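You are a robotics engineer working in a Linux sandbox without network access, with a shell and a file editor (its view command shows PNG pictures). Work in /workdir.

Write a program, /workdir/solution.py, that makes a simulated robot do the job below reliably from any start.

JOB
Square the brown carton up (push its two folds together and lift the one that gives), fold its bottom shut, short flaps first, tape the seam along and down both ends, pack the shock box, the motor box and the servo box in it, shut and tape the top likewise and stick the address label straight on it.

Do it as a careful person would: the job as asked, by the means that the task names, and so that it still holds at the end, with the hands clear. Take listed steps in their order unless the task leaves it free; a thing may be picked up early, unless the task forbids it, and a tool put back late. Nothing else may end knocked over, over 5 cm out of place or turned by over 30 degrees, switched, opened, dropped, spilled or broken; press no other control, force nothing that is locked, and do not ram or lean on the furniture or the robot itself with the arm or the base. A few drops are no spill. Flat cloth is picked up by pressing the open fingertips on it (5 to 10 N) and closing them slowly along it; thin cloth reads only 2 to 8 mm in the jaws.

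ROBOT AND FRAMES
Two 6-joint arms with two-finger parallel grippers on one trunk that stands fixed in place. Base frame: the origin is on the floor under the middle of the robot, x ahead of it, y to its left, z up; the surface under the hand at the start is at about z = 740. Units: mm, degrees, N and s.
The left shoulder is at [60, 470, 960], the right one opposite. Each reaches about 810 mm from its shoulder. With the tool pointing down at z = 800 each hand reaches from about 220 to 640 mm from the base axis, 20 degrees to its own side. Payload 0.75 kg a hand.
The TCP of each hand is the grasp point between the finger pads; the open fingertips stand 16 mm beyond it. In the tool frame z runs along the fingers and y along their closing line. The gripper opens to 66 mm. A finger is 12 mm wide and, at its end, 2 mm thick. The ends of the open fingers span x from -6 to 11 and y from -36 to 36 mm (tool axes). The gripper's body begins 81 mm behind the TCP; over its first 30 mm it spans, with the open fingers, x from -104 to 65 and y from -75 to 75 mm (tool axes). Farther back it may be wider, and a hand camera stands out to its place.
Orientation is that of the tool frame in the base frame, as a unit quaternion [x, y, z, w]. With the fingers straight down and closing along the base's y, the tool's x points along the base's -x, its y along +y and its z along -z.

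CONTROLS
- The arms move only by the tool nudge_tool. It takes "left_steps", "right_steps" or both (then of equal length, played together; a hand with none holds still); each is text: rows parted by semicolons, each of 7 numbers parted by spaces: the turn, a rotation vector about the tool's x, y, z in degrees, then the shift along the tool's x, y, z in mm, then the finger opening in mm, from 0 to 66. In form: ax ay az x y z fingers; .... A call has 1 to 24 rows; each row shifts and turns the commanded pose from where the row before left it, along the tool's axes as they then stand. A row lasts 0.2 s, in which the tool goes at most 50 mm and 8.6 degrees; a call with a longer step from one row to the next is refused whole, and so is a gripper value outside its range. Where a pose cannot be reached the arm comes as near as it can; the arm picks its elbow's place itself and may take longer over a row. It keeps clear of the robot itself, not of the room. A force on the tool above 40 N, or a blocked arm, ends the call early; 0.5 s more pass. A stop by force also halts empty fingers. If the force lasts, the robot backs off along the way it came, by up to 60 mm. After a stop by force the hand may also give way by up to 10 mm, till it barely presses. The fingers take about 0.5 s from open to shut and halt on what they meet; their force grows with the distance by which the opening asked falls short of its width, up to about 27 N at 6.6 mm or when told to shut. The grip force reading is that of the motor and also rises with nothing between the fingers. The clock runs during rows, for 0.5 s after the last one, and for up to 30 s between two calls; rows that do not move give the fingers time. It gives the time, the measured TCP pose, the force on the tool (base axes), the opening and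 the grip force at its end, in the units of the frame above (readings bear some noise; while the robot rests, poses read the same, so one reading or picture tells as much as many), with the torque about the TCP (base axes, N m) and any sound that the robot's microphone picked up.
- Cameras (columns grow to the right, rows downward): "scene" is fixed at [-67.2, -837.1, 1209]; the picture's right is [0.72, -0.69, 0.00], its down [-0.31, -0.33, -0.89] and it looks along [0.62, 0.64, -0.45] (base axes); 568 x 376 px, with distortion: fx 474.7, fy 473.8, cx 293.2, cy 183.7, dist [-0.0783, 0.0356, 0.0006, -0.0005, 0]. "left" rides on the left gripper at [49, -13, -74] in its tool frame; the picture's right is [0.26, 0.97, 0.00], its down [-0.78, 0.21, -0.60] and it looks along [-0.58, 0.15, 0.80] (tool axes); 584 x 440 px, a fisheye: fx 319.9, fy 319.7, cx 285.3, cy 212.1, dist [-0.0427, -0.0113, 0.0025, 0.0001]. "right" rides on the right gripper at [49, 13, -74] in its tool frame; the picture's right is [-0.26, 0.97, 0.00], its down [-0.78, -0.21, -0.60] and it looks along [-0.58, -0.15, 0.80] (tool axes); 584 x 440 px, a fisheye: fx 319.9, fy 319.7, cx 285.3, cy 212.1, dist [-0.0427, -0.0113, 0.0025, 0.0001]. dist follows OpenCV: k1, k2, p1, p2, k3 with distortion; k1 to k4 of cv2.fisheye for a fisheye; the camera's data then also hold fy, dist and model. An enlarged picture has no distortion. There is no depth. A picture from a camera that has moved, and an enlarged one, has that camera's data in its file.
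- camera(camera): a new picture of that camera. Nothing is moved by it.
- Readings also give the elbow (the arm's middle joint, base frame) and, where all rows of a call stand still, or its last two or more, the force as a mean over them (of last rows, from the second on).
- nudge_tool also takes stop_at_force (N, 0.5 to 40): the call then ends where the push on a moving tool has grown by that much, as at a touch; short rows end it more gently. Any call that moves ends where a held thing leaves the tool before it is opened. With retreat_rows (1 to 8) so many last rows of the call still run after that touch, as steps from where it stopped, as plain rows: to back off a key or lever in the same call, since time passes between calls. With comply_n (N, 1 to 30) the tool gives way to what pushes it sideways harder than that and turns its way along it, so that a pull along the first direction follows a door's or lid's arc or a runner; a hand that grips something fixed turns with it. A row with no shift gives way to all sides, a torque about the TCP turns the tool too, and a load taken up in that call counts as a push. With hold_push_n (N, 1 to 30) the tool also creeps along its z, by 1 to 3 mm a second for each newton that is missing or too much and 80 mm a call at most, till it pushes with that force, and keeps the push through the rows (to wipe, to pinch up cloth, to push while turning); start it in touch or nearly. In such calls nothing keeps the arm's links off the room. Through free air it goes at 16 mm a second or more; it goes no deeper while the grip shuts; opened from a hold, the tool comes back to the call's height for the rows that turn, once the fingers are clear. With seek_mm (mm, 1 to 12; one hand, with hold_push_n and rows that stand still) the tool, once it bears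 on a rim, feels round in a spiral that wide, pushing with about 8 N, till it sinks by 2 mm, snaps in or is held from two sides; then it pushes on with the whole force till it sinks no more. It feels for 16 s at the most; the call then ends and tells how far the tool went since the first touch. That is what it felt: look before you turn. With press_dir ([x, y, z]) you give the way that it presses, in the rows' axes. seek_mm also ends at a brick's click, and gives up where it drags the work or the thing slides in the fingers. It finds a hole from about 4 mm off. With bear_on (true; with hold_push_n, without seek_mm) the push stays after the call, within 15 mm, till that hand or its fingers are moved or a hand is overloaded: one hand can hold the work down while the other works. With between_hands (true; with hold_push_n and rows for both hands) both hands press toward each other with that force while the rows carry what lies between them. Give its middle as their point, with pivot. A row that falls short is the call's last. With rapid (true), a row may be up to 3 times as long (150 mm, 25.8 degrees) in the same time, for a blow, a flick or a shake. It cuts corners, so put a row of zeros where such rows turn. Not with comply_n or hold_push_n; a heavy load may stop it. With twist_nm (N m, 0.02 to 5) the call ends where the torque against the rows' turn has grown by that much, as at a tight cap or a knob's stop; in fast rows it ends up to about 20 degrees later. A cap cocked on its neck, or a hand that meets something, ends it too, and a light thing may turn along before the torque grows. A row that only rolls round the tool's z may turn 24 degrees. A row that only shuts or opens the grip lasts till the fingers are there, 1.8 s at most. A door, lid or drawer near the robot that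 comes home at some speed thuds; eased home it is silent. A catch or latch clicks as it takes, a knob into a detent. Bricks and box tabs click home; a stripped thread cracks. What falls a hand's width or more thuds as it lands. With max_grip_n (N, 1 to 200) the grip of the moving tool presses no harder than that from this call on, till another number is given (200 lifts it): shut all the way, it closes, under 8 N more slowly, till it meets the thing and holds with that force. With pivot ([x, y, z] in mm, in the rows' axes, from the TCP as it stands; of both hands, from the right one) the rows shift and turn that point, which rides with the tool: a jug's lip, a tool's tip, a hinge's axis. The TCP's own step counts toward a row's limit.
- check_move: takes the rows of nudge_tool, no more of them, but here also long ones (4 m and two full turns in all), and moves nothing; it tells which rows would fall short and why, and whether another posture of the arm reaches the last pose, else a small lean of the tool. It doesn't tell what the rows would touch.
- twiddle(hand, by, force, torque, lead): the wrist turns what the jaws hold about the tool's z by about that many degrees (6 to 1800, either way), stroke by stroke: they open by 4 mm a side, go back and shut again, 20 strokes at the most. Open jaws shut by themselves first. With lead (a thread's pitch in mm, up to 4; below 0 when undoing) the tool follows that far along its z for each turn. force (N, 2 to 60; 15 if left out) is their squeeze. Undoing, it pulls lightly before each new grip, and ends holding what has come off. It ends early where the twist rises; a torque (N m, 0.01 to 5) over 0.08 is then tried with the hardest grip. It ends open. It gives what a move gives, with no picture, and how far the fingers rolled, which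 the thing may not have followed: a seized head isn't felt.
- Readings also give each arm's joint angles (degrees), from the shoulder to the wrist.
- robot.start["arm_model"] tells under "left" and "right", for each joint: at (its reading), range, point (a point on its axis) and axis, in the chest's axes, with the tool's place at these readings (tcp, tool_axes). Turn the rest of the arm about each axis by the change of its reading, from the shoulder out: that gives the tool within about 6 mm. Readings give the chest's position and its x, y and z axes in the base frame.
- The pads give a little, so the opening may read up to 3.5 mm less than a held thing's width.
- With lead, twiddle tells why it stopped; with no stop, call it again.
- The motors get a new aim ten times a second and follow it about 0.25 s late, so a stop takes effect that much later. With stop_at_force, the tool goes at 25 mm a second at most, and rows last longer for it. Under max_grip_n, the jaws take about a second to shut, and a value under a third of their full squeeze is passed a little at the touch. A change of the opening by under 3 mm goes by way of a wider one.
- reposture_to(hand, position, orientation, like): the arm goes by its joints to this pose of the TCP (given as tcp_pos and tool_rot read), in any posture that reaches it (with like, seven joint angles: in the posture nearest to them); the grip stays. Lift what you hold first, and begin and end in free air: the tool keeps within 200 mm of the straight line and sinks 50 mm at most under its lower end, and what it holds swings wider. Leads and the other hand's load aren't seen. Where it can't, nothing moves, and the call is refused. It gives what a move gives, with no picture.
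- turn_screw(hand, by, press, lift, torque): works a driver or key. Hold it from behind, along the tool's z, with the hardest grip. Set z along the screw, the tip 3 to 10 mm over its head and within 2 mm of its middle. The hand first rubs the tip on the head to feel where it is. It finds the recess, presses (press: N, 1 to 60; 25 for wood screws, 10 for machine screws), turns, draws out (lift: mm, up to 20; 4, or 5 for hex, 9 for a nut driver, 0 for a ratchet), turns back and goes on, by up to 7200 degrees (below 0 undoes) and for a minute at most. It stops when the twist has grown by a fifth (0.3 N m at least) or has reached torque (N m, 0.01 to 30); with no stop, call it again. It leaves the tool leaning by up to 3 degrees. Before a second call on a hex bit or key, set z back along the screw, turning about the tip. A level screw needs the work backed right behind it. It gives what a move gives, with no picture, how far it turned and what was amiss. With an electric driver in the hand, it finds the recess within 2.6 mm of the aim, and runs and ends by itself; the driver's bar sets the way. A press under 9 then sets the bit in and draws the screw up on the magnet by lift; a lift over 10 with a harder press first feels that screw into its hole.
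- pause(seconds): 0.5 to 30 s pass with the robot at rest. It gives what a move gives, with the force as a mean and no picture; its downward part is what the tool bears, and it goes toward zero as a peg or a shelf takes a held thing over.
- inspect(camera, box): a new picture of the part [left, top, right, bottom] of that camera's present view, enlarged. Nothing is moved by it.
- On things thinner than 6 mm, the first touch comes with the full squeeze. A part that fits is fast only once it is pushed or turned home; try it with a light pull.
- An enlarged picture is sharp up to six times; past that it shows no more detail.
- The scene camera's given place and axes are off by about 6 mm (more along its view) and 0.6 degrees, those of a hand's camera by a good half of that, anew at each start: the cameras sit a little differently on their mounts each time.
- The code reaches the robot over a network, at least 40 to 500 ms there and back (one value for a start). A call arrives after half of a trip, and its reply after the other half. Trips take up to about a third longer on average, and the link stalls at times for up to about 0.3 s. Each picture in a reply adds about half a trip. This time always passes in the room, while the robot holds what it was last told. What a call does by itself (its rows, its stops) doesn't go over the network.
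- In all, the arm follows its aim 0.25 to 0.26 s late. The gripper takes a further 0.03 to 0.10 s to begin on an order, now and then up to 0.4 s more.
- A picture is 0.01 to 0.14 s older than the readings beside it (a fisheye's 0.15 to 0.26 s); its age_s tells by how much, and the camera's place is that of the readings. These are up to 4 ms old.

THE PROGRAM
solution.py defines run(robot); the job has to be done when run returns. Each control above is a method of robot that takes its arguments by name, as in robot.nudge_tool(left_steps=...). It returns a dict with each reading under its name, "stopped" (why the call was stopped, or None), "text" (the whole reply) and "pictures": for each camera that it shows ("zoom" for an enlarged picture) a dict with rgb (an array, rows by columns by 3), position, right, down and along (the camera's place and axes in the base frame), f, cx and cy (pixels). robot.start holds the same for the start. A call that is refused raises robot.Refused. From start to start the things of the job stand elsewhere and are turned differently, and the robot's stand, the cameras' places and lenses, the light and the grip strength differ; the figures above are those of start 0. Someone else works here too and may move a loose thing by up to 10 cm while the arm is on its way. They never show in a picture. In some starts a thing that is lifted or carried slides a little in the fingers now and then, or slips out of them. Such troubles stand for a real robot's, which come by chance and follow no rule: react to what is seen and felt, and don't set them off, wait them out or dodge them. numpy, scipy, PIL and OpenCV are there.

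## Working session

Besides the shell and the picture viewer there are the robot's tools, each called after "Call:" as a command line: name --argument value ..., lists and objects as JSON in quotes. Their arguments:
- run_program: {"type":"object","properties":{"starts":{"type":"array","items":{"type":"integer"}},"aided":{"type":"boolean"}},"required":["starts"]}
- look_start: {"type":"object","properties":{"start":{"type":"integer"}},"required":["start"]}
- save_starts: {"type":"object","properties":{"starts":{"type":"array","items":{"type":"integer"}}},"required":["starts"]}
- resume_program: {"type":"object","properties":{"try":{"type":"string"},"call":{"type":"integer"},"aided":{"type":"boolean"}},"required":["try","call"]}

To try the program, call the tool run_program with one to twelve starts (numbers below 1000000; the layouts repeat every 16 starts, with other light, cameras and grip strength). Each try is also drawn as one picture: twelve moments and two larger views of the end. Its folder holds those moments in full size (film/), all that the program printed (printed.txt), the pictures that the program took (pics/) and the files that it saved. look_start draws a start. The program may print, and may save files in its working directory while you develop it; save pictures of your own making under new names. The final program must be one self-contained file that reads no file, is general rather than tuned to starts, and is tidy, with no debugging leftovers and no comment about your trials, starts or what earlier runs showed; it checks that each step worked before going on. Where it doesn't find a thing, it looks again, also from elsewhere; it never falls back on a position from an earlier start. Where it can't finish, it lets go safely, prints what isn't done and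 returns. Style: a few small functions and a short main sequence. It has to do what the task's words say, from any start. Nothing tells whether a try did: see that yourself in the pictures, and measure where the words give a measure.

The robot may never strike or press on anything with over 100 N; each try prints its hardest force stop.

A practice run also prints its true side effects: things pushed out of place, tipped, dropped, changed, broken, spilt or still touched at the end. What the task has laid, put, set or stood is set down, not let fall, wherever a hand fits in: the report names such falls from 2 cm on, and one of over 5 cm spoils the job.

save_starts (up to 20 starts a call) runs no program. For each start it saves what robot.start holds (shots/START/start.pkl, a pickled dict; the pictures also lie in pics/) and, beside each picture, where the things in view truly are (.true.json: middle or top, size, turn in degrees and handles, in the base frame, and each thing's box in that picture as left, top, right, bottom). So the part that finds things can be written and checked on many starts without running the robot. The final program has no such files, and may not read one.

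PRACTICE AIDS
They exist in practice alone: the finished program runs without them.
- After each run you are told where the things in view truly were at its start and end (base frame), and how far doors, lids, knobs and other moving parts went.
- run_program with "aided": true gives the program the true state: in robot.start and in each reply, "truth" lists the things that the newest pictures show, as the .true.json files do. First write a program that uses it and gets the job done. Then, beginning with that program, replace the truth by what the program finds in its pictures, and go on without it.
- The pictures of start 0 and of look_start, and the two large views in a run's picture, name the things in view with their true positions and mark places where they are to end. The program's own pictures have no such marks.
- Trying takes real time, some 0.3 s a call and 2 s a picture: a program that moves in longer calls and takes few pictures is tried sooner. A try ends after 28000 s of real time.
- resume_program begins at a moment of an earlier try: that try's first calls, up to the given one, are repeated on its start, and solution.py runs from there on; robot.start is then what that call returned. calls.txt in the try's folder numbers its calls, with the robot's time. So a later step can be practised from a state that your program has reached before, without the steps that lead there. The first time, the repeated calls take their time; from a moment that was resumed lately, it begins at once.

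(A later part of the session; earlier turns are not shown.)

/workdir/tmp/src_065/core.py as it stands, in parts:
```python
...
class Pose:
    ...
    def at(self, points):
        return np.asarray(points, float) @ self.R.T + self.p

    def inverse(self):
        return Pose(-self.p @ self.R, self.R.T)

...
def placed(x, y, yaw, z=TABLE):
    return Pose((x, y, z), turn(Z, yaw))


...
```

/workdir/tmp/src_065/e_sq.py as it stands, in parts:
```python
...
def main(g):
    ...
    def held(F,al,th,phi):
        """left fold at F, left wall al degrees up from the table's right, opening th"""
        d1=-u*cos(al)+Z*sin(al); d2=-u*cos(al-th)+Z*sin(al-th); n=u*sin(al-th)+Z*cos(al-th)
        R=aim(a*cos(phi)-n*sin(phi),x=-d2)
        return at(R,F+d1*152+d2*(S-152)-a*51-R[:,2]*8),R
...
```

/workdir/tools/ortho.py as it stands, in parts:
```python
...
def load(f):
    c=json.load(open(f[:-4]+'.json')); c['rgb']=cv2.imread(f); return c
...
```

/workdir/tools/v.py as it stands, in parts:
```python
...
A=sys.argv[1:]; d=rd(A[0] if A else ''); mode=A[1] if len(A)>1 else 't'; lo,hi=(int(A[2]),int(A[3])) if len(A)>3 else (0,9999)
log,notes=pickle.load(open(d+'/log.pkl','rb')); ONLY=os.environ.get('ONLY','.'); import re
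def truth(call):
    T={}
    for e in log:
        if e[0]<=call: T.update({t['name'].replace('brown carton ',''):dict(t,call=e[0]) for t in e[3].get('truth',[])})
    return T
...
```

View /workdir/tmp/m.jpg

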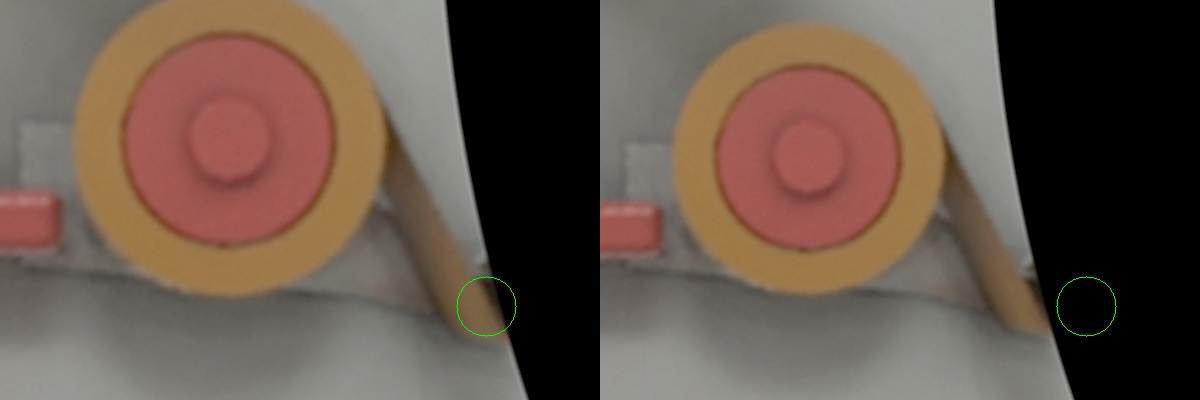

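```bash
cd /workdir; python3 - <<'E'
import sys,re; sys.path.insert(0,'tools')
from data import *
for d in sorted(glob.glob('runs/06[56]_*')):
    if not os.path.exists(d+'/log.pkl'): continue
    log,notes=pickle.load(open(d+'/log.pkl','rb')); s=d[5:]; k=0
    es=[e for e in log if e[1]=='camera' and e[5][0].startswith('locate') and re.match('hold_|fold_long',e[5][1])][2:4]
    for e in es:
        T={t['name'].replace('brown carton','').strip():t for t in e[3].get('truth',[])}; n=[n for n in notes if n[0]==e[0]][0][3]
        s+=f" |{e[2]['camera'][0]} "+' '.join(f"{k[:1] or 'f'}{T[k]['centre'][2]-866:.0f}" for k in ('','left wall','right wall','back wall') if k in T)
        if 'inside' in T: s+=f" err{np.round(placed(*n[0][:3]).inverse().at(T['inside']['top'])[:2]).astype(int)}"
        s+=f" q{n[1]:.2f}"
    if es: print(re.sub(' +',' ',s),np.round(n[0][4:]).astype(int),'tilt',round(np.degrees(np.arccos(-e[4]['left']['goal'][2][2][2]))))
E
python3 tools/v.py 66:1604 tc 112 134 3 | cut -c1-150 | grep -v Trouble; python3 tools/v.py 66:1615 m 198 216 | cut -c1-130
```

```text
FAILED fold the bottom's long flaps
115 fit locate:693 fold_long_fl:934 [ 367.8 -234.6 120.2 1.1 90. 42.9 90. 62.6] q0.82 true [ 367. -229.] 119 @115
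124 fit locate:693 hold_seam:922 [ 367.8 -227.8 119.9 1.2 90. 90. 90. 59.4] q0.71 true [ 363. -228.] 119 @124
124 FAIL require:19 hold_seam:923 ('a long flap has sprung back',)
3 pictures
198 477s roll:1032 run_tape:1052 L[ 420 -188 920] e[-3. -0.8 0.9] a5 g66.0 f[ 1 -1 24] R[ 311 -94 1081] e[-5.8 5.5 -8.3] a3 g21.6 
199 477s roll:1032 run_tape:1052 L[ 420 -188 920] e[-3. -0.8 0.9] a5 g66.0 f[ 1 -1 23] R[ 308 -89 1080] e[-7. 5.2 -9.3] a3 g21.6 f
200 482s roll:1032 run_tape:1053 L[ 420 -188 920] e[-3.2 -0.8 0.7] a5 g66.0 f[ 2 -2 24] R[ 285 -29 1047] e[ 0. 1.2 -4.5] a1 g21.6 
201 484s roll:1032 run_tape:1055 L[ 420 -188 920] e[-3.2 -0.7 0.7] a5 g66.0 f[ 1 -2 25] R[ 280 -17 1016] e[ 0.8 0.7 -1.8] a1 g21.6
202 489s roll:1032 run_tape:1056 L[ 420 -188 920] e[-2. 0.7 0.4] a6 g66.0 f[ 6 -8 24] R[285 -30 981] e[ 16. -14. 5.2] a7 g21.6 f[0
203 493s roll:1032 run_tape:1055 L[ 420 -188 920] e[-3.1 -0.1 0.9] a5 g66.0 f[-4 5 23] R[ 280 -17 1009] e[ 1.6 0.3 -0.5] a1 g21.6 
204 497s roll:1032 run_tape:1056 L[ 420 -188 920] e[-2.9 0.5 0.6] a5 g66.0 f[ 2 -4 25] R[285 -30 981] e[ 15.6 -13.7 5.7] a7 g21.6 
205 500s tape_seam:1084 R[ 285 -30 1091] e[ 3.9 0.1 -3.6] a1 g21.6 f[ 1 2 -6]
206 503s travel:291 put_gun_back:1069 R[ 538 -388 1039] e[-127. 266.2 30. ] a76 g22.2 f[-1 -2 -4]
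208 505s check_reply:280 L[ 420 -188 920] e[26.2 17.5 1.6] a4 g64.9 f[ 7 2 16]
209 506s let_go:715 L[ 420 -188 920] e[25.8 17.4 1.4] a4 g65.1 f[ 3 6 15]
210 508s let_go:717 L[ 414 -148 1079] e[ 6. 12.4 -168.1] a7 g66.0 f[-2 2 -2]
213 510s set_down:303 R[ 407 -117 1062] e[-0.3 -0. 1.5] a1 g21.9 f[ 4 11 -2]
214 511s set_down:303 R[ 407 -117 1056] e[-0.1 0.4 4.3] a1 g21.9 f[ 4 11 -2]
215 512s set_down:303 R[ 407 -117 1050] e[0.3 0. 7.9] a1 g21.9 f[ 4 9 -2]
216 514s let_go:715 R[ 407 -117 1050] e[ 0.9 -1.5 9.8] a1 g33.6 f[4 9 2]Traceback (most recent call last):
  File "<stdin>", line 6, in <module>
IndexError: list index out of range
```

View /workdir/tmp/m.jpg

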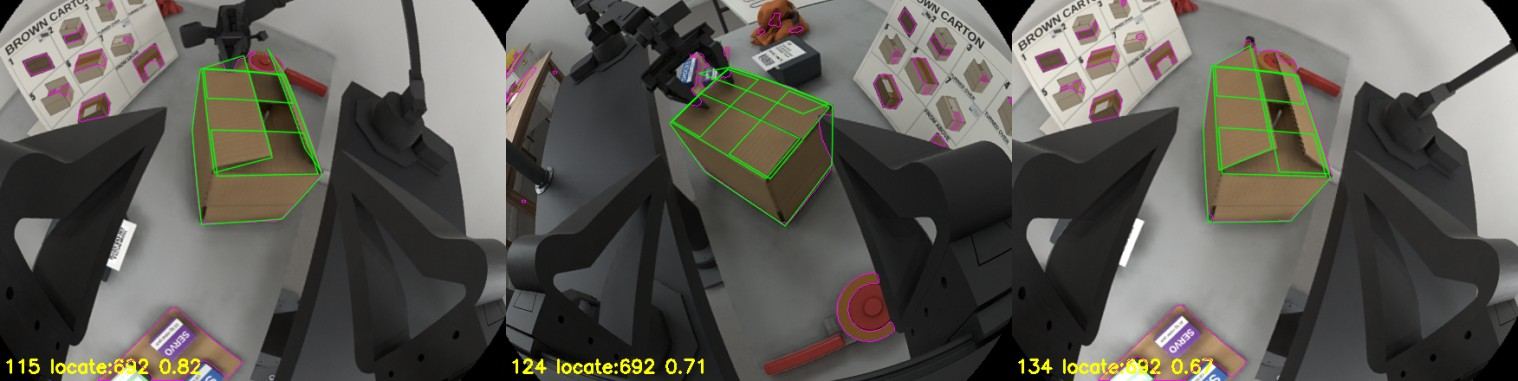

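```bash
cd /workdir; ls; wc -l src/*.py; cat src/core.py
```

```text
pics
runs
shots
solution.py
src
start0
tmp
tools
   309 src/core.py
    67 src/dbg.py
     4 src/e1.py
    31 src/e1_025.py
    39 src/e1_026.py
    14 src/e1_027.py
    22 src/e1_031.py
    30 src/e1_033.py
    16 src/e1_034.py
    25 src/e1_037.py
    29 src/e1_038.py
    26 src/e1_039.py
    19 src/e1_041.py
    19 src/e1_042.py
    18 src/e1_043.py
    69 src/e1_044.py
    69 src/e1_046.py
    66 src/e1_047.py
    58 src/e1_048.py
    67 src/e1_050.py
    16 src/e2.py
    25 src/e_sq.py
   699 src/job.py
   167 src/lib0.py
   267 src/vision.py
    78 src/vision_0.py
  2249 total
import contextlib
import functools

import cv2
import numpy as np
from scipy.optimize import least_squares
from scipy.spatial.transform import Rotation

X, Y, Z = np.eye(3)
TABLE = 740.0


class Failed(Exception):
    """A step of the job could not be done."""


def require(condition, complaint):
    if not condition:
        raise Failed(complaint)


# ---------------------------------------------------------------- geometry

def sin(deg):
    return np.sin(np.radians(deg))


def cos(deg):
    return np.cos(np.radians(deg))


def unit(v):
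    return np.asarray(v, float) / np.linalg.norm(v)


def heading(v):
    return np.degrees(np.arctan2(v[1], v[0]))


def wrap(deg, period=360):
    return (deg + period / 2) % period - period / 2


def turn(axis, deg=1.0):
    return Rotation.from_rotvec(np.asarray(axis, float) * deg, degrees=True).as_matrix()


def rotvec(R):
    return Rotation.from_matrix(R).as_rotvec(degrees=True)


def axes(z, x):
    """The orientation with its z along z and its x as near to x as can be."""
    z = unit(z)
    y = unit(np.cross(z, x))
    return np.column_stack([np.cross(y, z), y, z])


def pointing(azimuth, tilt=0.0, roll=0.0):
    """Fingers raised by tilt from straight down toward azimuth; without roll the camera is below."""
    return turn(Z, azimuth) @ turn(Y, 180 - tilt) @ turn(Z, roll)


class Pose:
    """A place p with axes R. For a hand, p lies between the fingertips and gap is their opening."""

    def __init__(self, p=(0, 0, 0), R=np.eye(3), gap=None):
        self.p, self.R, self.gap = np.array(p, float), R, gap

    def __matmul__(self, other):
        return Pose(self.at(other.p), self.R @ other.R, other.gap)

    def __add__(self, shift):
        return Pose(self.p + shift, self.R, self.gap)

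    def at(self, points):
        return np.asarray(points, float) @ self.R.T + self.p

    def inverse(self):
        return Pose(-self.p @ self.R, self.R.T)

    def opened(self, gap):
        return Pose(self.p, self.R, gap)

    def toward(self, other, part):
        R = self.R @ turn(rotvec(self.R.T @ other.R), part)
        return Pose(self.p + (other.p - self.p) * part, R, other.gap)

    def rows_to(self, other, speed, spin):
        return max(np.linalg.norm(other.p - self.p) / speed, np.linalg.norm(rotvec(self.R.T @ other.R)) / spin)

    @property
    def yaw(self):
        return heading(self.R[:, 0])


def placed(x, y, yaw, z=TABLE):
    return Pose((x, y, z), turn(Z, yaw))


# ---------------------------------------------------------------- arms

class Arm:
    """One arm's kinematics, and the commands that make up for its soft joints."""

    UPPER, FORE, HAND = np.array([59.55, 0, 300]), 300.0, np.array([3, 0, 216.0])
    TIP = np.array([3, 0, 16.0])
    FLANGE = np.column_stack([-Z, Y, X])
    LIMITS = np.array([[-175, -104, 30, -165, -105, -175], [175, 70, 178, 165, 126, 175]])
    STIFFNESS = np.array([1.1, 6.0, 4.0, 1.2, 1.1, 0.2])    # N m per degree

    def __init__(self, name, side):
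        self.name = name
        self.shoulder = np.array([60, -470 * side, 960.0])
        self.signs = np.array([side, 1, 1, side, 1, side])
        self.drag = np.zeros(6)
        self.push = np.zeros(3)
        self.point = np.zeros(3)    # where the push acts, in the hand's axes
        self.offsets = np.zeros(6)    # true joint angles less their readings
        self.mount = Pose()    # where the camera truly sits, seen from where it is said to
        self.goal = self.sent = self.tcp = self.pose = self.joints = self.angles = self.force = None

    def forward(self, joints):
        q = joints * self.signs
        upper = turn(Z, q[0]) @ turn(Y, q[1])
        fore = upper @ turn(Y, q[2] - 90)
        R = fore @ Rotation.from_euler("XYX", q[3:], degrees=True).as_matrix() @ self.FLANGE
        return Pose(self.shoulder + upper @ self.UPPER + fore[:, 0] * self.FORE + R @ self.HAND, R)

    def correction(self, angles):
        """Takes a pose on the hand from where it is read, at these joint readings, to where it is."""
        return self.forward(angles + self.offsets) @ self.forward(angles).inverse()

    def wrist(self, pose):
        return pose.at(-self.HAND) - self.shoulder

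    def stretch(self, pose):
        return np.linalg.norm(self.wrist(pose))

    def postures(self, pose):
        """The two sets of joint angles that reach pose."""
        w, upper = self.wrist(pose), np.linalg.norm(self.UPPER)
        d = min(np.linalg.norm(w), upper + self.FORE - 0.01)
        bend = np.degrees(np.arccos((d * d - upper ** 2 - self.FORE ** 2) / (2 * upper * self.FORE)))
        rise = np.degrees(np.arcsin(unit(w)[2]) + np.arcsin(self.FORE * sin(bend) / d))
        crook = np.degrees(np.arcsin(self.UPPER[0] / upper))
        arm = [heading(w), 90 - rise - crook, bend + crook]
        fore = turn(Z, arm[0]) @ turn(Y, bend - rise)
        a, b, c = Rotation.from_matrix(fore.T @ pose.R @ self.FLANGE.T).as_euler("XYX", degrees=True)
        return [np.r_[arm, a, b, c] * self.signs, np.r_[arm, wrap(a + 180), -b, wrap(c + 180)] * self.signs]

    def follow(self, pose, joints):
        """The joint angles for pose that continue from joints."""
        return min((joints + wrap(q - joints) for q in self.postures(pose)), key=lambda q: abs(q - joints).max())

    def margin(self, joints):
        low, high = self.LIMITS + self.offsets
        return min((joints - low).min(), (high - joints).min())

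    def room(self, path, joints):
        """How far the joints stay from their ends along path, starting from joints."""
        least = self.margin(joints)
        for a, b in zip(path, path[1:]):
            for part in (0.25, 0.5, 0.75, 1):
                joints = self.follow(a.toward(b, part), joints)
                least = min(least, self.margin(joints))
        return least

    def ease(self, path):
        """How many degrees path stays from the joints' ends and from a straight wrist."""
        bent = min(self.postures(pose)[0][4] for pose in path)
        folded = min(map(self.stretch, path)) / 5 - 27
        return min(bent / 2 + 4, folded, max(self.room(path, q) for q in self.postures(path[0])))

    def way_to(self, path):
        """Poses that lead to path[0] by turning the joints evenly, without the hand dipping on the way."""
        start = self.joints
        end = max(self.postures(path[0]), key=lambda q: min(self.room(path, q), 4))
        count = 1 + int(max(abs(end - start).max() / 7, np.linalg.norm(path[0].p - self.goal.p) / 33))
        way = []
        for part in np.arange(1, count) / count:
            q = start + (end - start) * part
            for _ in range(3):
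                pose = self.forward(q)
                dip = self.goal.toward(path[0], part).p[2] - pose.p[2]
                q[:3] = self.postures(pose + Z * max(dip, 0) * 0.7)[0][:3]
            way.append(self.forward(q).opened(path[0].gap))
        return way + [path[0]]

    def command(self, pose, push):
        """What to send so that the hand comes to pose against sag and friction, pushing with push."""
        q = self.follow(pose, self.joints)
        self.drag = np.clip(self.drag + (q - self.joints) / 0.2, -1, 1)
        self.joints, self.goal, self.push = q, pose, push
        out = np.hypot(*self.wrist(pose)[:2]) / 400
        friction = np.array([0.15, 0.2 + 0.42 * out, 0.3, 0.18, 0.22, 0.05])
        sag = np.array([0, 0.25 + 0.67 * out, 0.35, 0, 0, 0])
        if push.any():
            here = self.forward(q).at(self.point)
            levers = np.array([self.forward(q + d).at(self.point) - here for d in np.eye(6) * np.degrees(0.001)])
            q = q + levers @ push / self.STIFFNESS
        q = q + friction * self.drag - sag - self.offsets
        beyond = max(q[1] + 0.5 - self.LIMITS[1, 1], 0)    # the elbow does what the shoulder cannot
        return self.forward(q + beyond * np.array([0, -1, 1.7, 0, 0, 0])).opened(pose.gap)

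    def row(self, pose, push):
        """One row of nudge_tool."""
        to = self.command(pose, push) @ Pose(-self.TIP)
        to = self.sent.toward(to, 1 / max(1, self.sent.rows_to(to, 49.5, 8.5)))
        step, self.sent = self.sent.inverse() @ to, to
        return " ".join(f"{v:.4f}" for v in (*rotvec(step.R), *step.p, pose.gap))

    def read(self, reply):
        self.tcp = Pose(reply[self.name + "_tcp_pos"], Rotation.from_quat(reply[self.name + "_tool_rot"]).as_matrix())
        self.angles = np.delete(reply[self.name + "_joint angles"], 2)
        self.pose = self.correction(self.angles) @ self.tcp @ Pose(self.TIP, gap=reply[self.name + "_grip_width"])
        self.force = np.array(reply[self.name + "_force"])
        self.joints = self.follow(self.goal or self.pose, self.angles + self.offsets)

    def rest(self, gap):
        """Take the measured pose as the commanded one, as the robot does after a stop."""
        self.goal, self.sent = self.pose.opened(gap), self.tcp
        self.joints, self.push = self.follow(self.pose, self.angles + self.offsets), np.zeros(3)


class Rig:
    """Moves the two arms along paths of fingertip poses."""

    def __init__(self, robot):
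        self.robot, self.sounds = robot, ""
        self.arms = self.left, self.right = Arm("left", -1), Arm("right", 1)
        self.wait(0.5)
        for arm in self.arms:
            arm.rest(min(arm.pose.gap, 66))
            self.agree(arm)

    def read(self, reply):
        self.reply = reply
        self.sounds += "".join(line.partition("heard:")[2] for line in reply["text"].splitlines())
        for arm in self.arms:
            arm.read(reply)

    def wait(self, seconds):
        self.read(self.robot.pause(seconds=seconds))

    def agree(self, arm):
        """Make the robot's commanded pose the one that further rows are reckoned from."""
        with contextlib.suppress(self.robot.Refused):
            self.robot.reposture_to(hand=arm.name, position=arm.sent.p.tolist(), like=np.insert(arm.angles, 2, 0).tolist(),
                                    orientation=Rotation.from_matrix(arm.sent.R).as_quat().tolist())

    def move(self, paths, speed=30, spin=7, push=None, build=3, **options):
        """Play the arms' paths together and build up each arm's push, at so many mm, degrees and newtons a row."""
        paths = {arm: path if isinstance(path, list) else [path] for arm, path in paths.items()}
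        steps = [{arm: arm.goal for arm in paths}]
        for k in range(max(map(len, paths.values()))):
            here = steps[-1]
            there = {arm: path[min(k, len(path) - 1)] for arm, path in paths.items()}
            there = {arm: to.opened(here[arm].gap) if to.gap is None else to for arm, to in there.items()}
            count = 1 + int(max(here[arm].rows_to(there[arm], speed, spin) for arm in paths))
            steps += [{arm: here[arm].toward(there[arm], (i + 1) / count) for arm in paths} for i in range(count)]
        for first in range(1, len(steps), 24):
            rows = {arm: [] for arm in paths}
            for k, step in enumerate(steps[first:first + 24], first):
                for arm in paths:
                    change = (push or {}).get(arm, 0) - arm.push
                    change *= min(1, max(build / (np.linalg.norm(change) + 1e-9), 1 / (len(steps) - k)))
                    rows[arm].append(arm.row(step[arm], arm.push + change))
            self.read(self.robot.nudge_tool(**{arm.name + "_steps": ";".join(rows[arm]) for arm in paths}, **options))
            self.check_reply(paths)

    def check_reply(self, moved):
        """After a stop both arms go slack: an arm that was only holding something down takes its push up again."""
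        why = self.reply["stopped"]
        if why:
            holding = [(arm, arm.goal, arm.push) for arm in self.arms if arm not in moved and arm.push.any()]
            for arm in self.arms:
                arm.rest(arm.goal.gap)
            for arm, goal, push in holding:
                self.move({arm: [goal] * 3}, push={arm: push})
            raise Failed(why)
        if "out of reach" in self.reply["text"]:
            for arm in moved:
                arm.rest(arm.goal.gap)
                arm.row(arm.goal, arm.push)
                self.agree(arm)
            raise Failed("a hand cannot reach its place")

    def travel(self, paths, speed=38, spin=7.5, push=None):
        """Bring each arm to the first pose of its path, in the posture from which the rest is easiest."""
        self.move({arm: arm.way_to(path) for arm, path in paths.items()}, speed, spin, push)

    def grip(self, arm, gap, **options):
        self.move({arm: [arm.goal.opened(gap)] * 2}, push={arm: arm.push}, **options)

    def set_down(self, arm, lowest, step=6):
        """Lower the hand till it lags behind or bears on something."""
        def lag():
            return arm.pose.p[2] - arm.goal.p[2] + arm.force[2] / 4

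        lags = [lag() + 3]
        while lags[-1] < min(lags) + 4.5 and arm.goal.p[2] > lowest:
            self.move({arm: [arm.goal + Z * -step] * 3}, push={arm: arm.push})
            lags.append(lag())

    def check_hold(self, arm, least, most, thing):
        require(least < arm.pose.gap < most, f"the {arm.name} hand does not hold the {thing}")
```

```bash
cd /workdir; sed -n 1,420p src/job.py
```

```text
# ---------------------------------------------------------------- the bench

GUN_WEIGHT = 4
NEAR, FAR = 1, -1    # its long sides, and their places among its flaps
TRUNK = 178, 0, 840    # just off the upper front edge of the robot's trunk
# The room that things take, as the opposite corners of blocks.
BULK = {"tape gun": [((-65, -12, -50), (65, 12, 45)), ((72, -24, -50), (174, 78, 57)), ((160, -45, -50), (250, 15, 54))],
        "address label": [((-57, -40, -50), (0, 40, 76)), ((-34, -60, -50), (86, 60, 76))],
        "open carton": [((-160, -75, -150), (160, 75, 55)), ((-108, -143, -150), (108, 90, 60))],
        **{name: [((-a / 2, -b / 2, -50), (a / 2, b / 2, c + 6))] for name, (_, a, b, c) in BOXES.items()}}
# For the first look round, by the left and the right hand: a place on the table, how to point, and from how far.
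SURVEY = [(((400, 130), (-45, 0, 0), 430), ((500, -500), (0, 0, 0), 400)),
          (((540, 80), (-15, 40, -90), 380), ((440, -270), (20, 0, 0), 430)),
          (((400, 130), (-20, 20, 0), 330), ((520, -250), (0, 40, -90), 330)),
          (((540, 90), (-10, 35, 90), 350), ((440, -270), (50, 20, -170), 430)),
          (((440, -200), (-60, 25, 0), 430), ((520, -80), (50, 25, 0), 430)),
          (((440, -200), (-64, 50, 90), 430), ((440, -270), (90, 20, 0), 430)),
          (((420, -150), (-76, 55, 180), 430), ((440, -270), (95, 45, 90), 430))]


def gripper(gap):
    """Points on the hand's rail, camera, motor, wrist and finger roots."""
    return np.vstack([block((-35, 17), range(-75, 76, 25), (-112, -88)), block((62,), (-24, 24), (-106, -82)),
                      block((-107,), (-22, 22), (-148, -108)), block((-30, 30), (-30, 30), (-240, -170)),
                      block((-30, 30), np.linspace(-1, 1, 5) * (24 + gap / 2), (-66,))])


def sight(arm, target, R, distance, lean=1.0):
    """The pose from which the hand's camera has target between the fingertips or, with less lean, ahead of them."""
    camera = np.array([46, 13 * arm.signs[0], -90])
    return Pose(target + R @ (distance * unit(camera * (lean, lean, 1)) - camera), R, 66)


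class Bench(Rig):
    """Keeps track of where things are. The carton's frame has x along the seam, to the left, and y toward the robot."""

    def __init__(self, robot):
        super().__init__(robot)
        self.places, self.views, self.tried = {}, [], 0
        self.free = self.arms    # the arms that need not hold the flaps shut
        self.gun_home = self.work = self.carton = self.flaps = None

    def clearance(self, points, but=None):
        least = 1000
        for name in BULK.keys() & self.places.keys() - {but}:
            inside = self.places[name].inverse().at(points)
            least = min(least, *(np.maximum(low - inside, inside - high).max(1).min() for low, high in BULK[name]))
        return least

    def merit(self, arm, path):
        points = np.vstack([pose.at(gripper(pose.gap or 0)) for pose in path])
        return min(arm.ease(path), self.clearance(points), (points - TRUNK)[:, ::2].max(1).min(), points[:, 2].min() - TABLE, 14)

    def choose(self, arm, paths, enough=14):
        """The first of paths that is clear enough of the joints' ends and of the things around, or else the best."""
        rated = []
        for path in paths:
            rated.append((path, self.merit(arm, path)))
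            if rated[-1][1] >= enough:
                break
        return best(rated)[0]

    def see(self, *arms):
        self.wait(0.5)
        self.views = [View(self.robot.camera(camera=arm.name)["pictures"][arm.name], arm) for arm in arms]
        return self.views

    def look_round(self):
        views = []
        for pair in SURVEY:
            self.travel({arm: [sight(arm, (*place, TABLE), pointing(*way), distance) + Y * (0, 30, -30, 15)[self.tried]]
                         for arm, (place, way, distance) in zip(self.arms, pair)})
            views += self.see(*self.arms)
        return views

    def survey(self):
        """Calibrate the arms, find the things, and pick a place for the carton where each hand reaches one end."""
        views = self.look_round()
        require(calibrate(self.arms, views, find_flat(views[1::2])[0]) < 1.5, "the hands' views do not agree")
        for name, finder in FINDERS.items():
            numbers, quality = finder(views)
            require(quality > 0.15, f"the {name} is not in sight")
            self.places[name] = placed(*numbers)
        label, gun = self.places["address label"].p, self.places["tape gun"].p
        y = max(min(label[1] - 200, *(self.places[name].p[1] - 280 for name in BOXES), -225), min(gun[1] + 268, -211), -278)
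        self.work = placed(np.clip(label[0] - 145, 360, 375), y, 116 + max(y + 250, 0) / 8)

    def find(self, name, arm, roll=0):
        """Look at a thing afresh, from above, and from elsewhere if need be."""
        last = self.places[name]
        target = last.at((60, 10, 30) if name == "tape gun" else (0, 0, 30))
        aim, fits = heading(target - arm.shoulder), []
        for swing, more in ((0, 0), (25, 90), (-25, 90)):
            distance = more + (300 if name in BOXES else 380)
            self.travel({arm: self.choose(arm, ([sight(arm, target, pointing(aim + swing + skew, tilt, roll), distance, 0.7)]
                                                for tilt in range(roll // 9, 70, 10) for skew in (0, 20, -20)))})
            fits.append(FINDERS[name](self.see(arm), None if swing else last.p))
            if best(fits)[1] > 0.55:
                break
        require(best(fits)[1] > 0.35, f"the {name} is not in sight")
        self.places[name] = placed(*best(fits)[0])
        return self.places[name]

    def end(self, arm, carton=None):
        """The middle of the upper crease at the arm's end of the carton, with x pointing inward."""
        return (carton or self.carton) @ Pose(R=turn(Z, 180 * (arm is self.left))) @ Pose(-104 * X)

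    def locate(self, *arms, enough=0.5):
        """Look at the standing carton from its ends, and measure its place, its skew and its flaps."""
        arms, height = arms or self.arms, round(self.carton.p[2] - TABLE)
        guess = np.array([*self.carton.p[:2], self.carton.yaw, 0, *self.flaps])
        spread = (30, 30, 15, 4 if len(arms) > 1 else 1, 15, 15, 15, 15)
        for distance, shifts in ((420, (0,)), (520, (0, 70, -70))):
            self.travel({arm: self.choose(arm, ([sight(arm, self.carton.p, self.end(arm).R @ pointing(skew, tilt, 180), distance, 0.8)]
                                                for tilt in (66, 74, 58) for skew in (0, -15, 15, -30, -45))) for arm in arms})
            views = self.see(*arms)
            numbers, quality = best(fit(views, lambda n: standing_carton(n, height), guess + np.r_[x, y, np.zeros(6)], spread, 60)
                                    for x in shifts for y in shifts)
            if quality > enough:
                self.carton, self.flaps = placed(*numbers[:3], TABLE + height), numbers[4:]
                return
        raise Failed("the carton does not stand as it should")

    def amber(self, spots):
        """How strong the colour is at these spots, given from the carton's left end: 0.4 on card, twice that on tape."""
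        view = self.views[0]
        return np.median(view.sample(view.strength, self.end(self.left).at(spots)[None]))

    def park(self, arm):
        side = arm.signs[0]
        self.travel({arm: [Pose((340, -60 - 440 * side, 1020), pointing(10 * side - 15, 20), 66)]})

    def let_go(self, arm):
        """Lower what the hand holds till it rests, open the fingers and draw back."""
        with contextlib.suppress(Failed):
            if arm.goal.gap == 0 and arm.pose.gap > 1.5:
                self.set_down(arm, TABLE + 12)
        with contextlib.suppress(Failed):
            self.grip(arm, min(max(arm.pose.gap, 0) + 12, 66), max_grip_n=200)
            outs = [arm.goal + (Z * 20 - arm.goal.R[:, 2] * back) for back in (45, 15, -10)]
            self.move({arm: self.choose(arm, ([out, out + Z * rise] for rise in (120, 70, 20) for out in outs), 5)}, 15)
        self.agree(arm)

    def attempt(self, step, *details):
        """Do a step; when it fails, get the hands clear, look again and begin it anew. Tells whether it got done."""
        for self.tried in range(4):
            try:
                if self.tried and self.carton:
                    self.locate(*self.free)
                step(self, *details)
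                return True
            except (Failed, self.robot.Refused) as why:
                print("Trouble:", why)
                for arm in self.free:
                    self.let_go(arm)
        return False


# ---------------------------------------------------------------- squaring the carton up

def pressing(bench, arm, sheet, spots):
    """A pose in which the fingertips, as wide apart as can be, press on one of these spots of the flat carton."""
    return bench.choose(arm, ([Pose(spot, pointing(heading(spot - arm.shoulder) + skew, tilt), gap)] for gap in (66, 24)
                              for spot in sheet.at(spots) for tilt in (0, 20, 32, 41, 47) for skew in (0, 20, -20)), 5)[0]


def slide_into_reach(bench):
    """Drag the flat carton to where the right hand gets at its near edge and the left hand at its left fold."""
    arm = bench.right
    rim = block(range(-126, 127, 42), (-181, 181), (0,))

    def room(place):
        return min(bench.clearance(place.at(rim)), 20)

    goal = max((placed(455, y, -3) for y in range(-180, -340, -10)), key=room)
    for _ in range(5):
        sheet = bench.find("flat carton", arm)
        if abs(sheet.p - goal.p).max() > 15:
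            corners = placed(sheet.p[0], goal.p[1], goal.yaw), placed(goal.p[0], sheet.p[1], goal.yaw)
            aside, way = -10, [sheet, max(sheet.toward(goal, 0.5), *corners, key=room), goal]
        elif abs(sheet.yaw - goal.yaw) > 8:
            aside, way = -130, [sheet, sheet @ Pose(110 * Y, turn(Z, goal.yaw - sheet.yaw)) @ Pose(-110 * Y)]
        else:
            return sheet
        hand = sheet.inverse() @ pressing(bench, arm, sheet, [(0, aside, 10)])
        path = [place @ hand for place in way]
        bench.travel({arm: [path[0] + Z * 70] + path})
        bench.move({arm: path[0]}, 12)
        for here, there in zip(path, path[1:]):
            bench.move({arm: [here] * 3 + [there] * 2}, 8, 3, {arm: 3.5 * unit(there.p - here.p) - 7 * Z})
        bench.move({arm: [arm.goal, arm.goal + Z * 70]}, 20)
    raise Failed("the flat carton does not slide")


def pinch_upper_flap(bench):
    """Hook the upper of the near flaps up with a fingertip, then pinch it by its crease. Returns the left fold."""
    left, right = bench.arms
    sheet = slide_into_reach(bench)
    hold = pressing(bench, left, sheet, [(-20, 70, 9), (-70, 80, 9), (-70, 110, 9), (-75, 130, 9), (-75, 150, 9)])

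    def at_edge(x, z):
        return sheet @ Pose((x, -68, z), pointing(0, 52, -90)) @ Pose(35 * Y * np.sign(pointing(0, 52, -90)[2, 1]), gap=66)

    def on_flap(out, angle, tilt, gap):
        return sheet @ Pose((-51 - out * cos(angle), -68, 10.5 + out * sin(angle)), pointing(0, tilt, -90), gap)

    raised = sheet @ Pose((-60, 110, 260), turn(X, -108) @ pointing(0, 80, -90))
    bench.travel({left: [hold + Z * 90, hold], right: [at_edge(-142, 100), at_edge(-142, 0), on_flap(70, 58, 36, 0), raised]})
    bench.move({left: hold, right: at_edge(-142, 14)}, 14)
    bench.move({left: [hold] * 5, right: at_edge(-142, 7)}, 3, push={left: -18 * Z})
    bench.set_down(right, at_edge(0, -9).p[2], 3)
    height = (right.pose.p - at_edge(0, 0).p)[2] + (3, 6, 2, 12)[bench.tried]
    bench.move({right: [at_edge(-142, height), at_edge(-120, height)]}, 4)
    bench.grip(right, 0)
    bench.check_hold(right, 1, 7.5, "flap")
    bench.move({right: [on_flap(68, 18, 52, 0), on_flap(67, 30, 48, 0), on_flap(66, 45, 42, 0), on_flap(66, 62, 33, 0)]}, 6)
    bench.wait(3)
    bench.check_hold(right, 1, 4.5, "flap")
    bench.grip(right, 24)
    bench.move({right: [on_flap(55, 55, 40, 24), on_flap(35, 42, 48, 24), on_flap(15, 45, 50, 20)]}, 6)
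    bench.grip(right, 0)
    bench.check_hold(right, 1, 4.5, "flap")
    bench.move({left: [hold, hold + Z * 70, hold + (-80, 200, 200)]}, 25)
    return sheet @ Pose(182 * Y, turn(Z, 2))


def square_up(bench):
    """Stand the flat carton on one fold and push the other toward it till the tube opens, then stand it on end."""
    arm = bench.right
    bench.park(bench.left)
    fold = pinch_upper_flap(bench)

    def holding(foot, raised, opened, slant):
        across, normal = turn(X, opened - raised) @ -Y, turn(X, opened - raised) @ Z
        ahead = X * cos(slant) - normal * sin(slant)
        return fold @ Pose(foot + turn(X, -raised) @ Y * -152 + across * 98 - X * 51 - ahead * 15, axes(ahead, across))

    foot = np.array([0, -150, 3])
    bench.move({arm: [holding(foot * k / 8 + Z * min(24, 14 * k), 2 + 13.5 * k, 2, max(10, 40 - 6 * k)) for k in range(1, 9)]}, 25, 6)
    bench.move({arm: [holding(foot, 110 + 0.35 * a, a, max(10, a - 124)) for a in (2, 20, 45, 75, 105, 130, 144)]}, 10, 4)
    bench.wait(7)
    bench.move({arm: [holding(foot, 152, 120, 15), holding(foot, 142, 90, 15), holding(foot + Z * 60, 130, 90, 15)]}, 20)
    bench.check_hold(arm, 1, 4.5, "carton")
    stand, hand = placed(*bench.work.p[:2], 105), Pose((7, -80, 71), axes(-Z * cos(10) + Y * sin(10), -X))
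    way = [Pose(stand.p + (1.9 * a - 66, 0.2 * a - 18, 125 * cos(a) + 75 * sin(a) + 55 + a * 0.15), turn(Z, 105 - a / 6) @ turn(X, -a)) @ hand
           for a in (90, 70, 50, 30, 15, 0)]
    bench.move({arm: way}, 20)
    bench.move({arm: [stand @ Pose((0, near, 125 + up)) @ hand for near, up in ((62, 38), (35, 24), (0, 6))]}, 8)    # it hangs aslant
    bench.set_down(arm, TABLE + 185)
    bench.check_hold(arm, 1, 4.5, "carton")
    bench.grip(arm, 40)
    bench.move({arm: Pose(arm.goal.p + stand.R @ (0, -26, 70), stand.R @ axes(-Z * cos(6) - Y * sin(6), -X))}, 12)
    bench.carton, bench.flaps = stand + Z * UPSIDE_DOWN, np.array([0, 0, 0, -15.0])
    bench.locate()


# ---------------------------------------------------------------- flaps

def fork(side, angle, gap, tilt, along):
    """From an end of the carton: the fingers on both faces of a long flap that is folded in by angle."""
    return Pose((0, 75 * side, 3.5), turn(X, angle * side)) @ Pose((along, 0, 52), pointing(0, tilt, 180), gap)


def on_short(angle, out):
    """From an end of the carton: a point on the outer face of the short flap."""
    return turn(Y, angle) @ (-4, 0, out)


def fold_short_flaps(bench):
    """Fold both short flaps in, and crease each well past shut so that it stays down."""
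    left, right = bench.arms
    bench.locate()
    carton, ends = bench.carton, {arm: bench.end(arm) for arm in bench.arms}

    def poke(arm, angle, out, tilt):
        return Pose(ends[arm].at(on_short(angle, out)) - carton.R @ Y * 12, carton.R @ turn(X, -10) @ pointing(0, tilt, 90), 0)

    def arc(flap):
        start = min(flap, 30) - 26
        return [(start + 20, 150), (start, 100), (start, 62), (start / 2, 60), (0, 60), (30, 58), (60, 55), (92, 52)]

    def backing(out, z):
        return ends[left] @ Pose((-3 - out, 12, z), pointing(-12, 48, 180), 0)

    paths = {left: bench.choose(left, ([ends[left] @ Pose(on_short(*spot), pointing(skew, tilt, 180), 0) for spot in arc(bench.flaps[0])]
                                       for tilt in (50, 58, 66) for skew in (-12, -22))),
             right: [poke(right, *spot, 52 - max(0, spot[0] - 80)) for spot in arc(bench.flaps[2])]}
    bench.travel(paths)
    bench.move({arm: path[1:3] for arm, path in paths.items()}, 20)
    bench.move({arm: path[3:5] for arm, path in paths.items()}, 10)
    bench.move({arm: path[5:] for arm, path in paths.items()}, 8, push={left: -7 * Z, right: -5 * Z})
    bench.move({right: [poke(right, 110, 50, 30), poke(right, 130, 48, 15), poke(right, 152, 45, 0)]}, 8, push={right: carton.R @ (-5, 0, -5)})
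    bench.wait(8)
    bench.move({right: [poke(right, 110, 50, 10), poke(right, 70, 60, 10)]}, 15)
    bench.move({left: [left.goal + Z * 50] + [Pose(backing(*spot).p, left.goal.R) for spot in ((30, 40), (20, -35), (0, -35))]}, 15)
    bench.move({right: [right.goal + Z * 45, poke(left, 30, 70, 40)]})
    bench.move({right: [poke(left, *spot) for spot in ((60, 56, 38), (92, 52, 34), (110, 50, 30), (130, 48, 30), (146, 45, 25))]},
               8, push={right: carton.R @ (5, 0, -5)})
    bench.wait(8)
    bench.move({right: [poke(left, 110, 50, 30), poke(left, 70, 60, 35), poke(left, 45, 140, 35)],
                left: Pose(backing(60, 10).p, left.goal.R)}, 15)
    bench.flaps[::2] = 90
    bench.locate()
    require(min(bench.flaps[::2]) > 60, "a short flap has sprung back")


def bend_long_flap(bench, side, yaw, angle, tilts=(70, 62, 78), along=30):
    """Pinch a long flap, bring the carton to its place by it, and roll it in by angle. Returns the way to let go."""
    arm, start = bench.right, bench.flaps[side]
    placed_anew = placed(*bench.work.p[:2], yaw, bench.carton.p[2])
    here, there = bench.end(arm), bench.end(arm, placed_anew)

    def way(tilt):
        path = [here @ fork(side, start, (66 if start < 20 else 40) * part, tilt, along) for part in (1, 0.75, 0.5, 0.3, 0.15, 0, 0)]
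        path += [here @ fork(side, start * part, 0, tilt, along) for part in (0.7, 0.35, 0)]
        path += [there @ fork(side, angle * part, 0, tilt, along) for part in (0, 0.25, 0.5, 0.75, 1, 0.8)]
        path += [there @ fork(side, angle * 0.75, 18, tilt, along) @ Pose(-back * Z, gap=18) for back in (0, 68)]
        return [path[0] + (Z * up - path[0].R[:, 2] * 62) for up in (50, 0)] + path

    path = bench.choose(arm, map(way, tilts))
    bench.travel({arm: path})
    bench.move({arm: path[1:9]}, 18)
    bench.check_hold(arm, 1, 6, "flap")
    bench.move({arm: path[9:13]}, 8, 4)
    bench.move({arm: path[13:17]}, 8, 5, {arm: -4 * Z})
    bench.wait(6)
    bench.check_hold(arm, 1, 8, "flap")
    bench.carton, bench.flaps[side] = placed_anew, angle
    return path[17:]


def straddle_seam(bench):
    """Lay the left hand's fingers lightly on both long flaps. Returns the pose that presses them shut."""
    arm = bench.left
    spots = (-40, -16, 100), (35, -16, 75), (48, -16, 48), (50, 0, 27), (50, 0, 11)
    path = bench.choose(arm, ([bench.end(arm) @ Pose(spot, pointing(0, tilt), 62) for spot in spots] for tilt in (48, 54, 60, 65)))
    bench.travel({arm: path})
    bench.move({arm: path[1]})
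    bench.move({arm: path[2:4]}, 6, push={arm: -4 * Z})
    return path[4]


def hold_seam(bench, pose):
    bench.move({bench.left: pose}, 6, push={bench.left: -16 * Z})
    bench.flaps[:] = 90
    bench.locate(bench.right)
    require(min(bench.flaps) > 60, "a long flap has sprung back")
    bench.free = [bench.right]


def fold_long_flaps(bench):
    """Fold the long flaps, and leave the left hand holding them down."""
    left, right = bench.arms
    bench.move({right: bend_long_flap(bench, NEAR, 100, 76)}, 12, 5)
    bench.flaps[NEAR] = 42
    bench.locate()
    release = bend_long_flap(bench, FAR, bench.work.yaw, 76)
    bench.locate(left)
    shut = straddle_seam(bench)
    bench.move({right: release}, 10, 5)
    hold_seam(bench, shut)


def spread_short_flaps(bench):
    """Bend the short flaps outward, each hand pulling against the other, to make room for packing."""
    def hook(angle, out, gap, tilt, roll):
        return Pose(turn(Y, angle) @ Z * out, pointing(0, tilt, roll)) @ Pose(-np.sign(roll) * gap / 2 * Y, gap=gap)

    arc = (10, 150, 66), (22, 65, 66), (0, 58, 66), (-25, 55, 50), (-50, 54, 30), (-80, 53, 30), (-40, 54, 30), (-20, 110, 30)
    paths = {arm: bench.choose(arm, ([bench.end(arm) @ hook(*spot, tilt, roll) for spot in arc]
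                                     for tilt in (45, 38, 55) for roll in (90, -90))) for arm in bench.arms}
    bench.travel(paths)
    bench.move({arm: path[1:6] for arm, path in paths.items()}, 9)
    bench.wait(7)
    bench.move({arm: path[6:] for arm, path in paths.items()}, 12)
    bench.flaps[::2] = -44
    bench.locate()
    require(max(bench.flaps[::2]) < -20, "a short flap has sprung back")


def spread_far_flap(bench):
    """Bend the far flap outward with the left fingertips while the right hand holds the carton by the near one."""
    left, right = bench.arms
    release = bend_long_flap(bench, NEAR, bench.work.yaw, -22, (20, 28, 12), 160)
    arc = (15, 130), (28, 60), (2, 58), (0, 58), (-15, 58), (-30, 57), (-60, 55), (-85, 53), (-102, 52), (-45, 56), (-20, 130)
    path = bench.choose(left, ([bench.end(left) @ Pose((45, 75, 3.5) + turn(X, angle) @ Z * out, pointing(0, tilt, roll), 0)
                                for angle, out in arc] for tilt in (48, 40, 58, 66) for roll in (180, 0)))
    toward = bench.carton.R @ Y
    bench.travel({left: path})
    bench.move({left: path[1:3]}, 8)
    bench.move({left: path[3:6], right: right.goal}, 5, push={left: -5 * toward, right: 4 * toward - 4 * Z}, build=1.5)
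    bench.move({left: path[6:9], right: right.goal}, 7, push={left: -2 * toward - 6 * Z, right: toward - 5 * Z}, build=1)
    bench.wait(7)
    bench.move({left: path[9:]}, 12)
    bench.move({right: release}, 12)
    bench.flaps[1::2] = -9, -55
    bench.locate()
    require(bench.flaps[FAR] < -38, "the far flap has sprung back")


# ---------------------------------------------------------------- taping

def gun_grip(droop, along=0, aside=0):
    """The hand on the gun's handle, in the gun's frame. The gun may droop between the pads, and slide."""
    return Pose((42 + along, 0, aside - 15.7), turn(Y, -droop)) @ Pose((3, 0, -1.3), pointing(0, 0, 180), 0)


def rolling(bench, grip, *spots):
    """Hand poses that put the roller so far along the seam and so high above it, with the gun leaning so much."""
    seam = bench.carton + Z * (8 if bench.carton.p[2] > TABLE + ON_ITS_SIDE else 4.5)
    return [seam @ Pose((along, 0, up), turn(Y, lean) @ axes(Y, -Z)) @ Pose(-ROLLER) @ grip for along, up, lean in spots]


def raising_gun(bench, place, droop):
    """The hand's way as it raises the gun's handle, from flat on the table to droop, and then lifts the gun."""
    head, grip = place.at((240, 0, 0)), place @ Pose(29 * Z) @ gun_grip(0)
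    spots = [head + turn(place.R @ Y, angle) @ (grip.p - head) for angle in np.linspace(0, droop, 5)]
    spots.append(grip.p + Z * 250)
    return bench.choose(bench.right, ([Pose(grip.p + turn(Z, skew) @ (spot - grip.p), turn(Z, skew) @ grip.R) for spot in spots]
                                      for skew in (0, 7, -7)))
```

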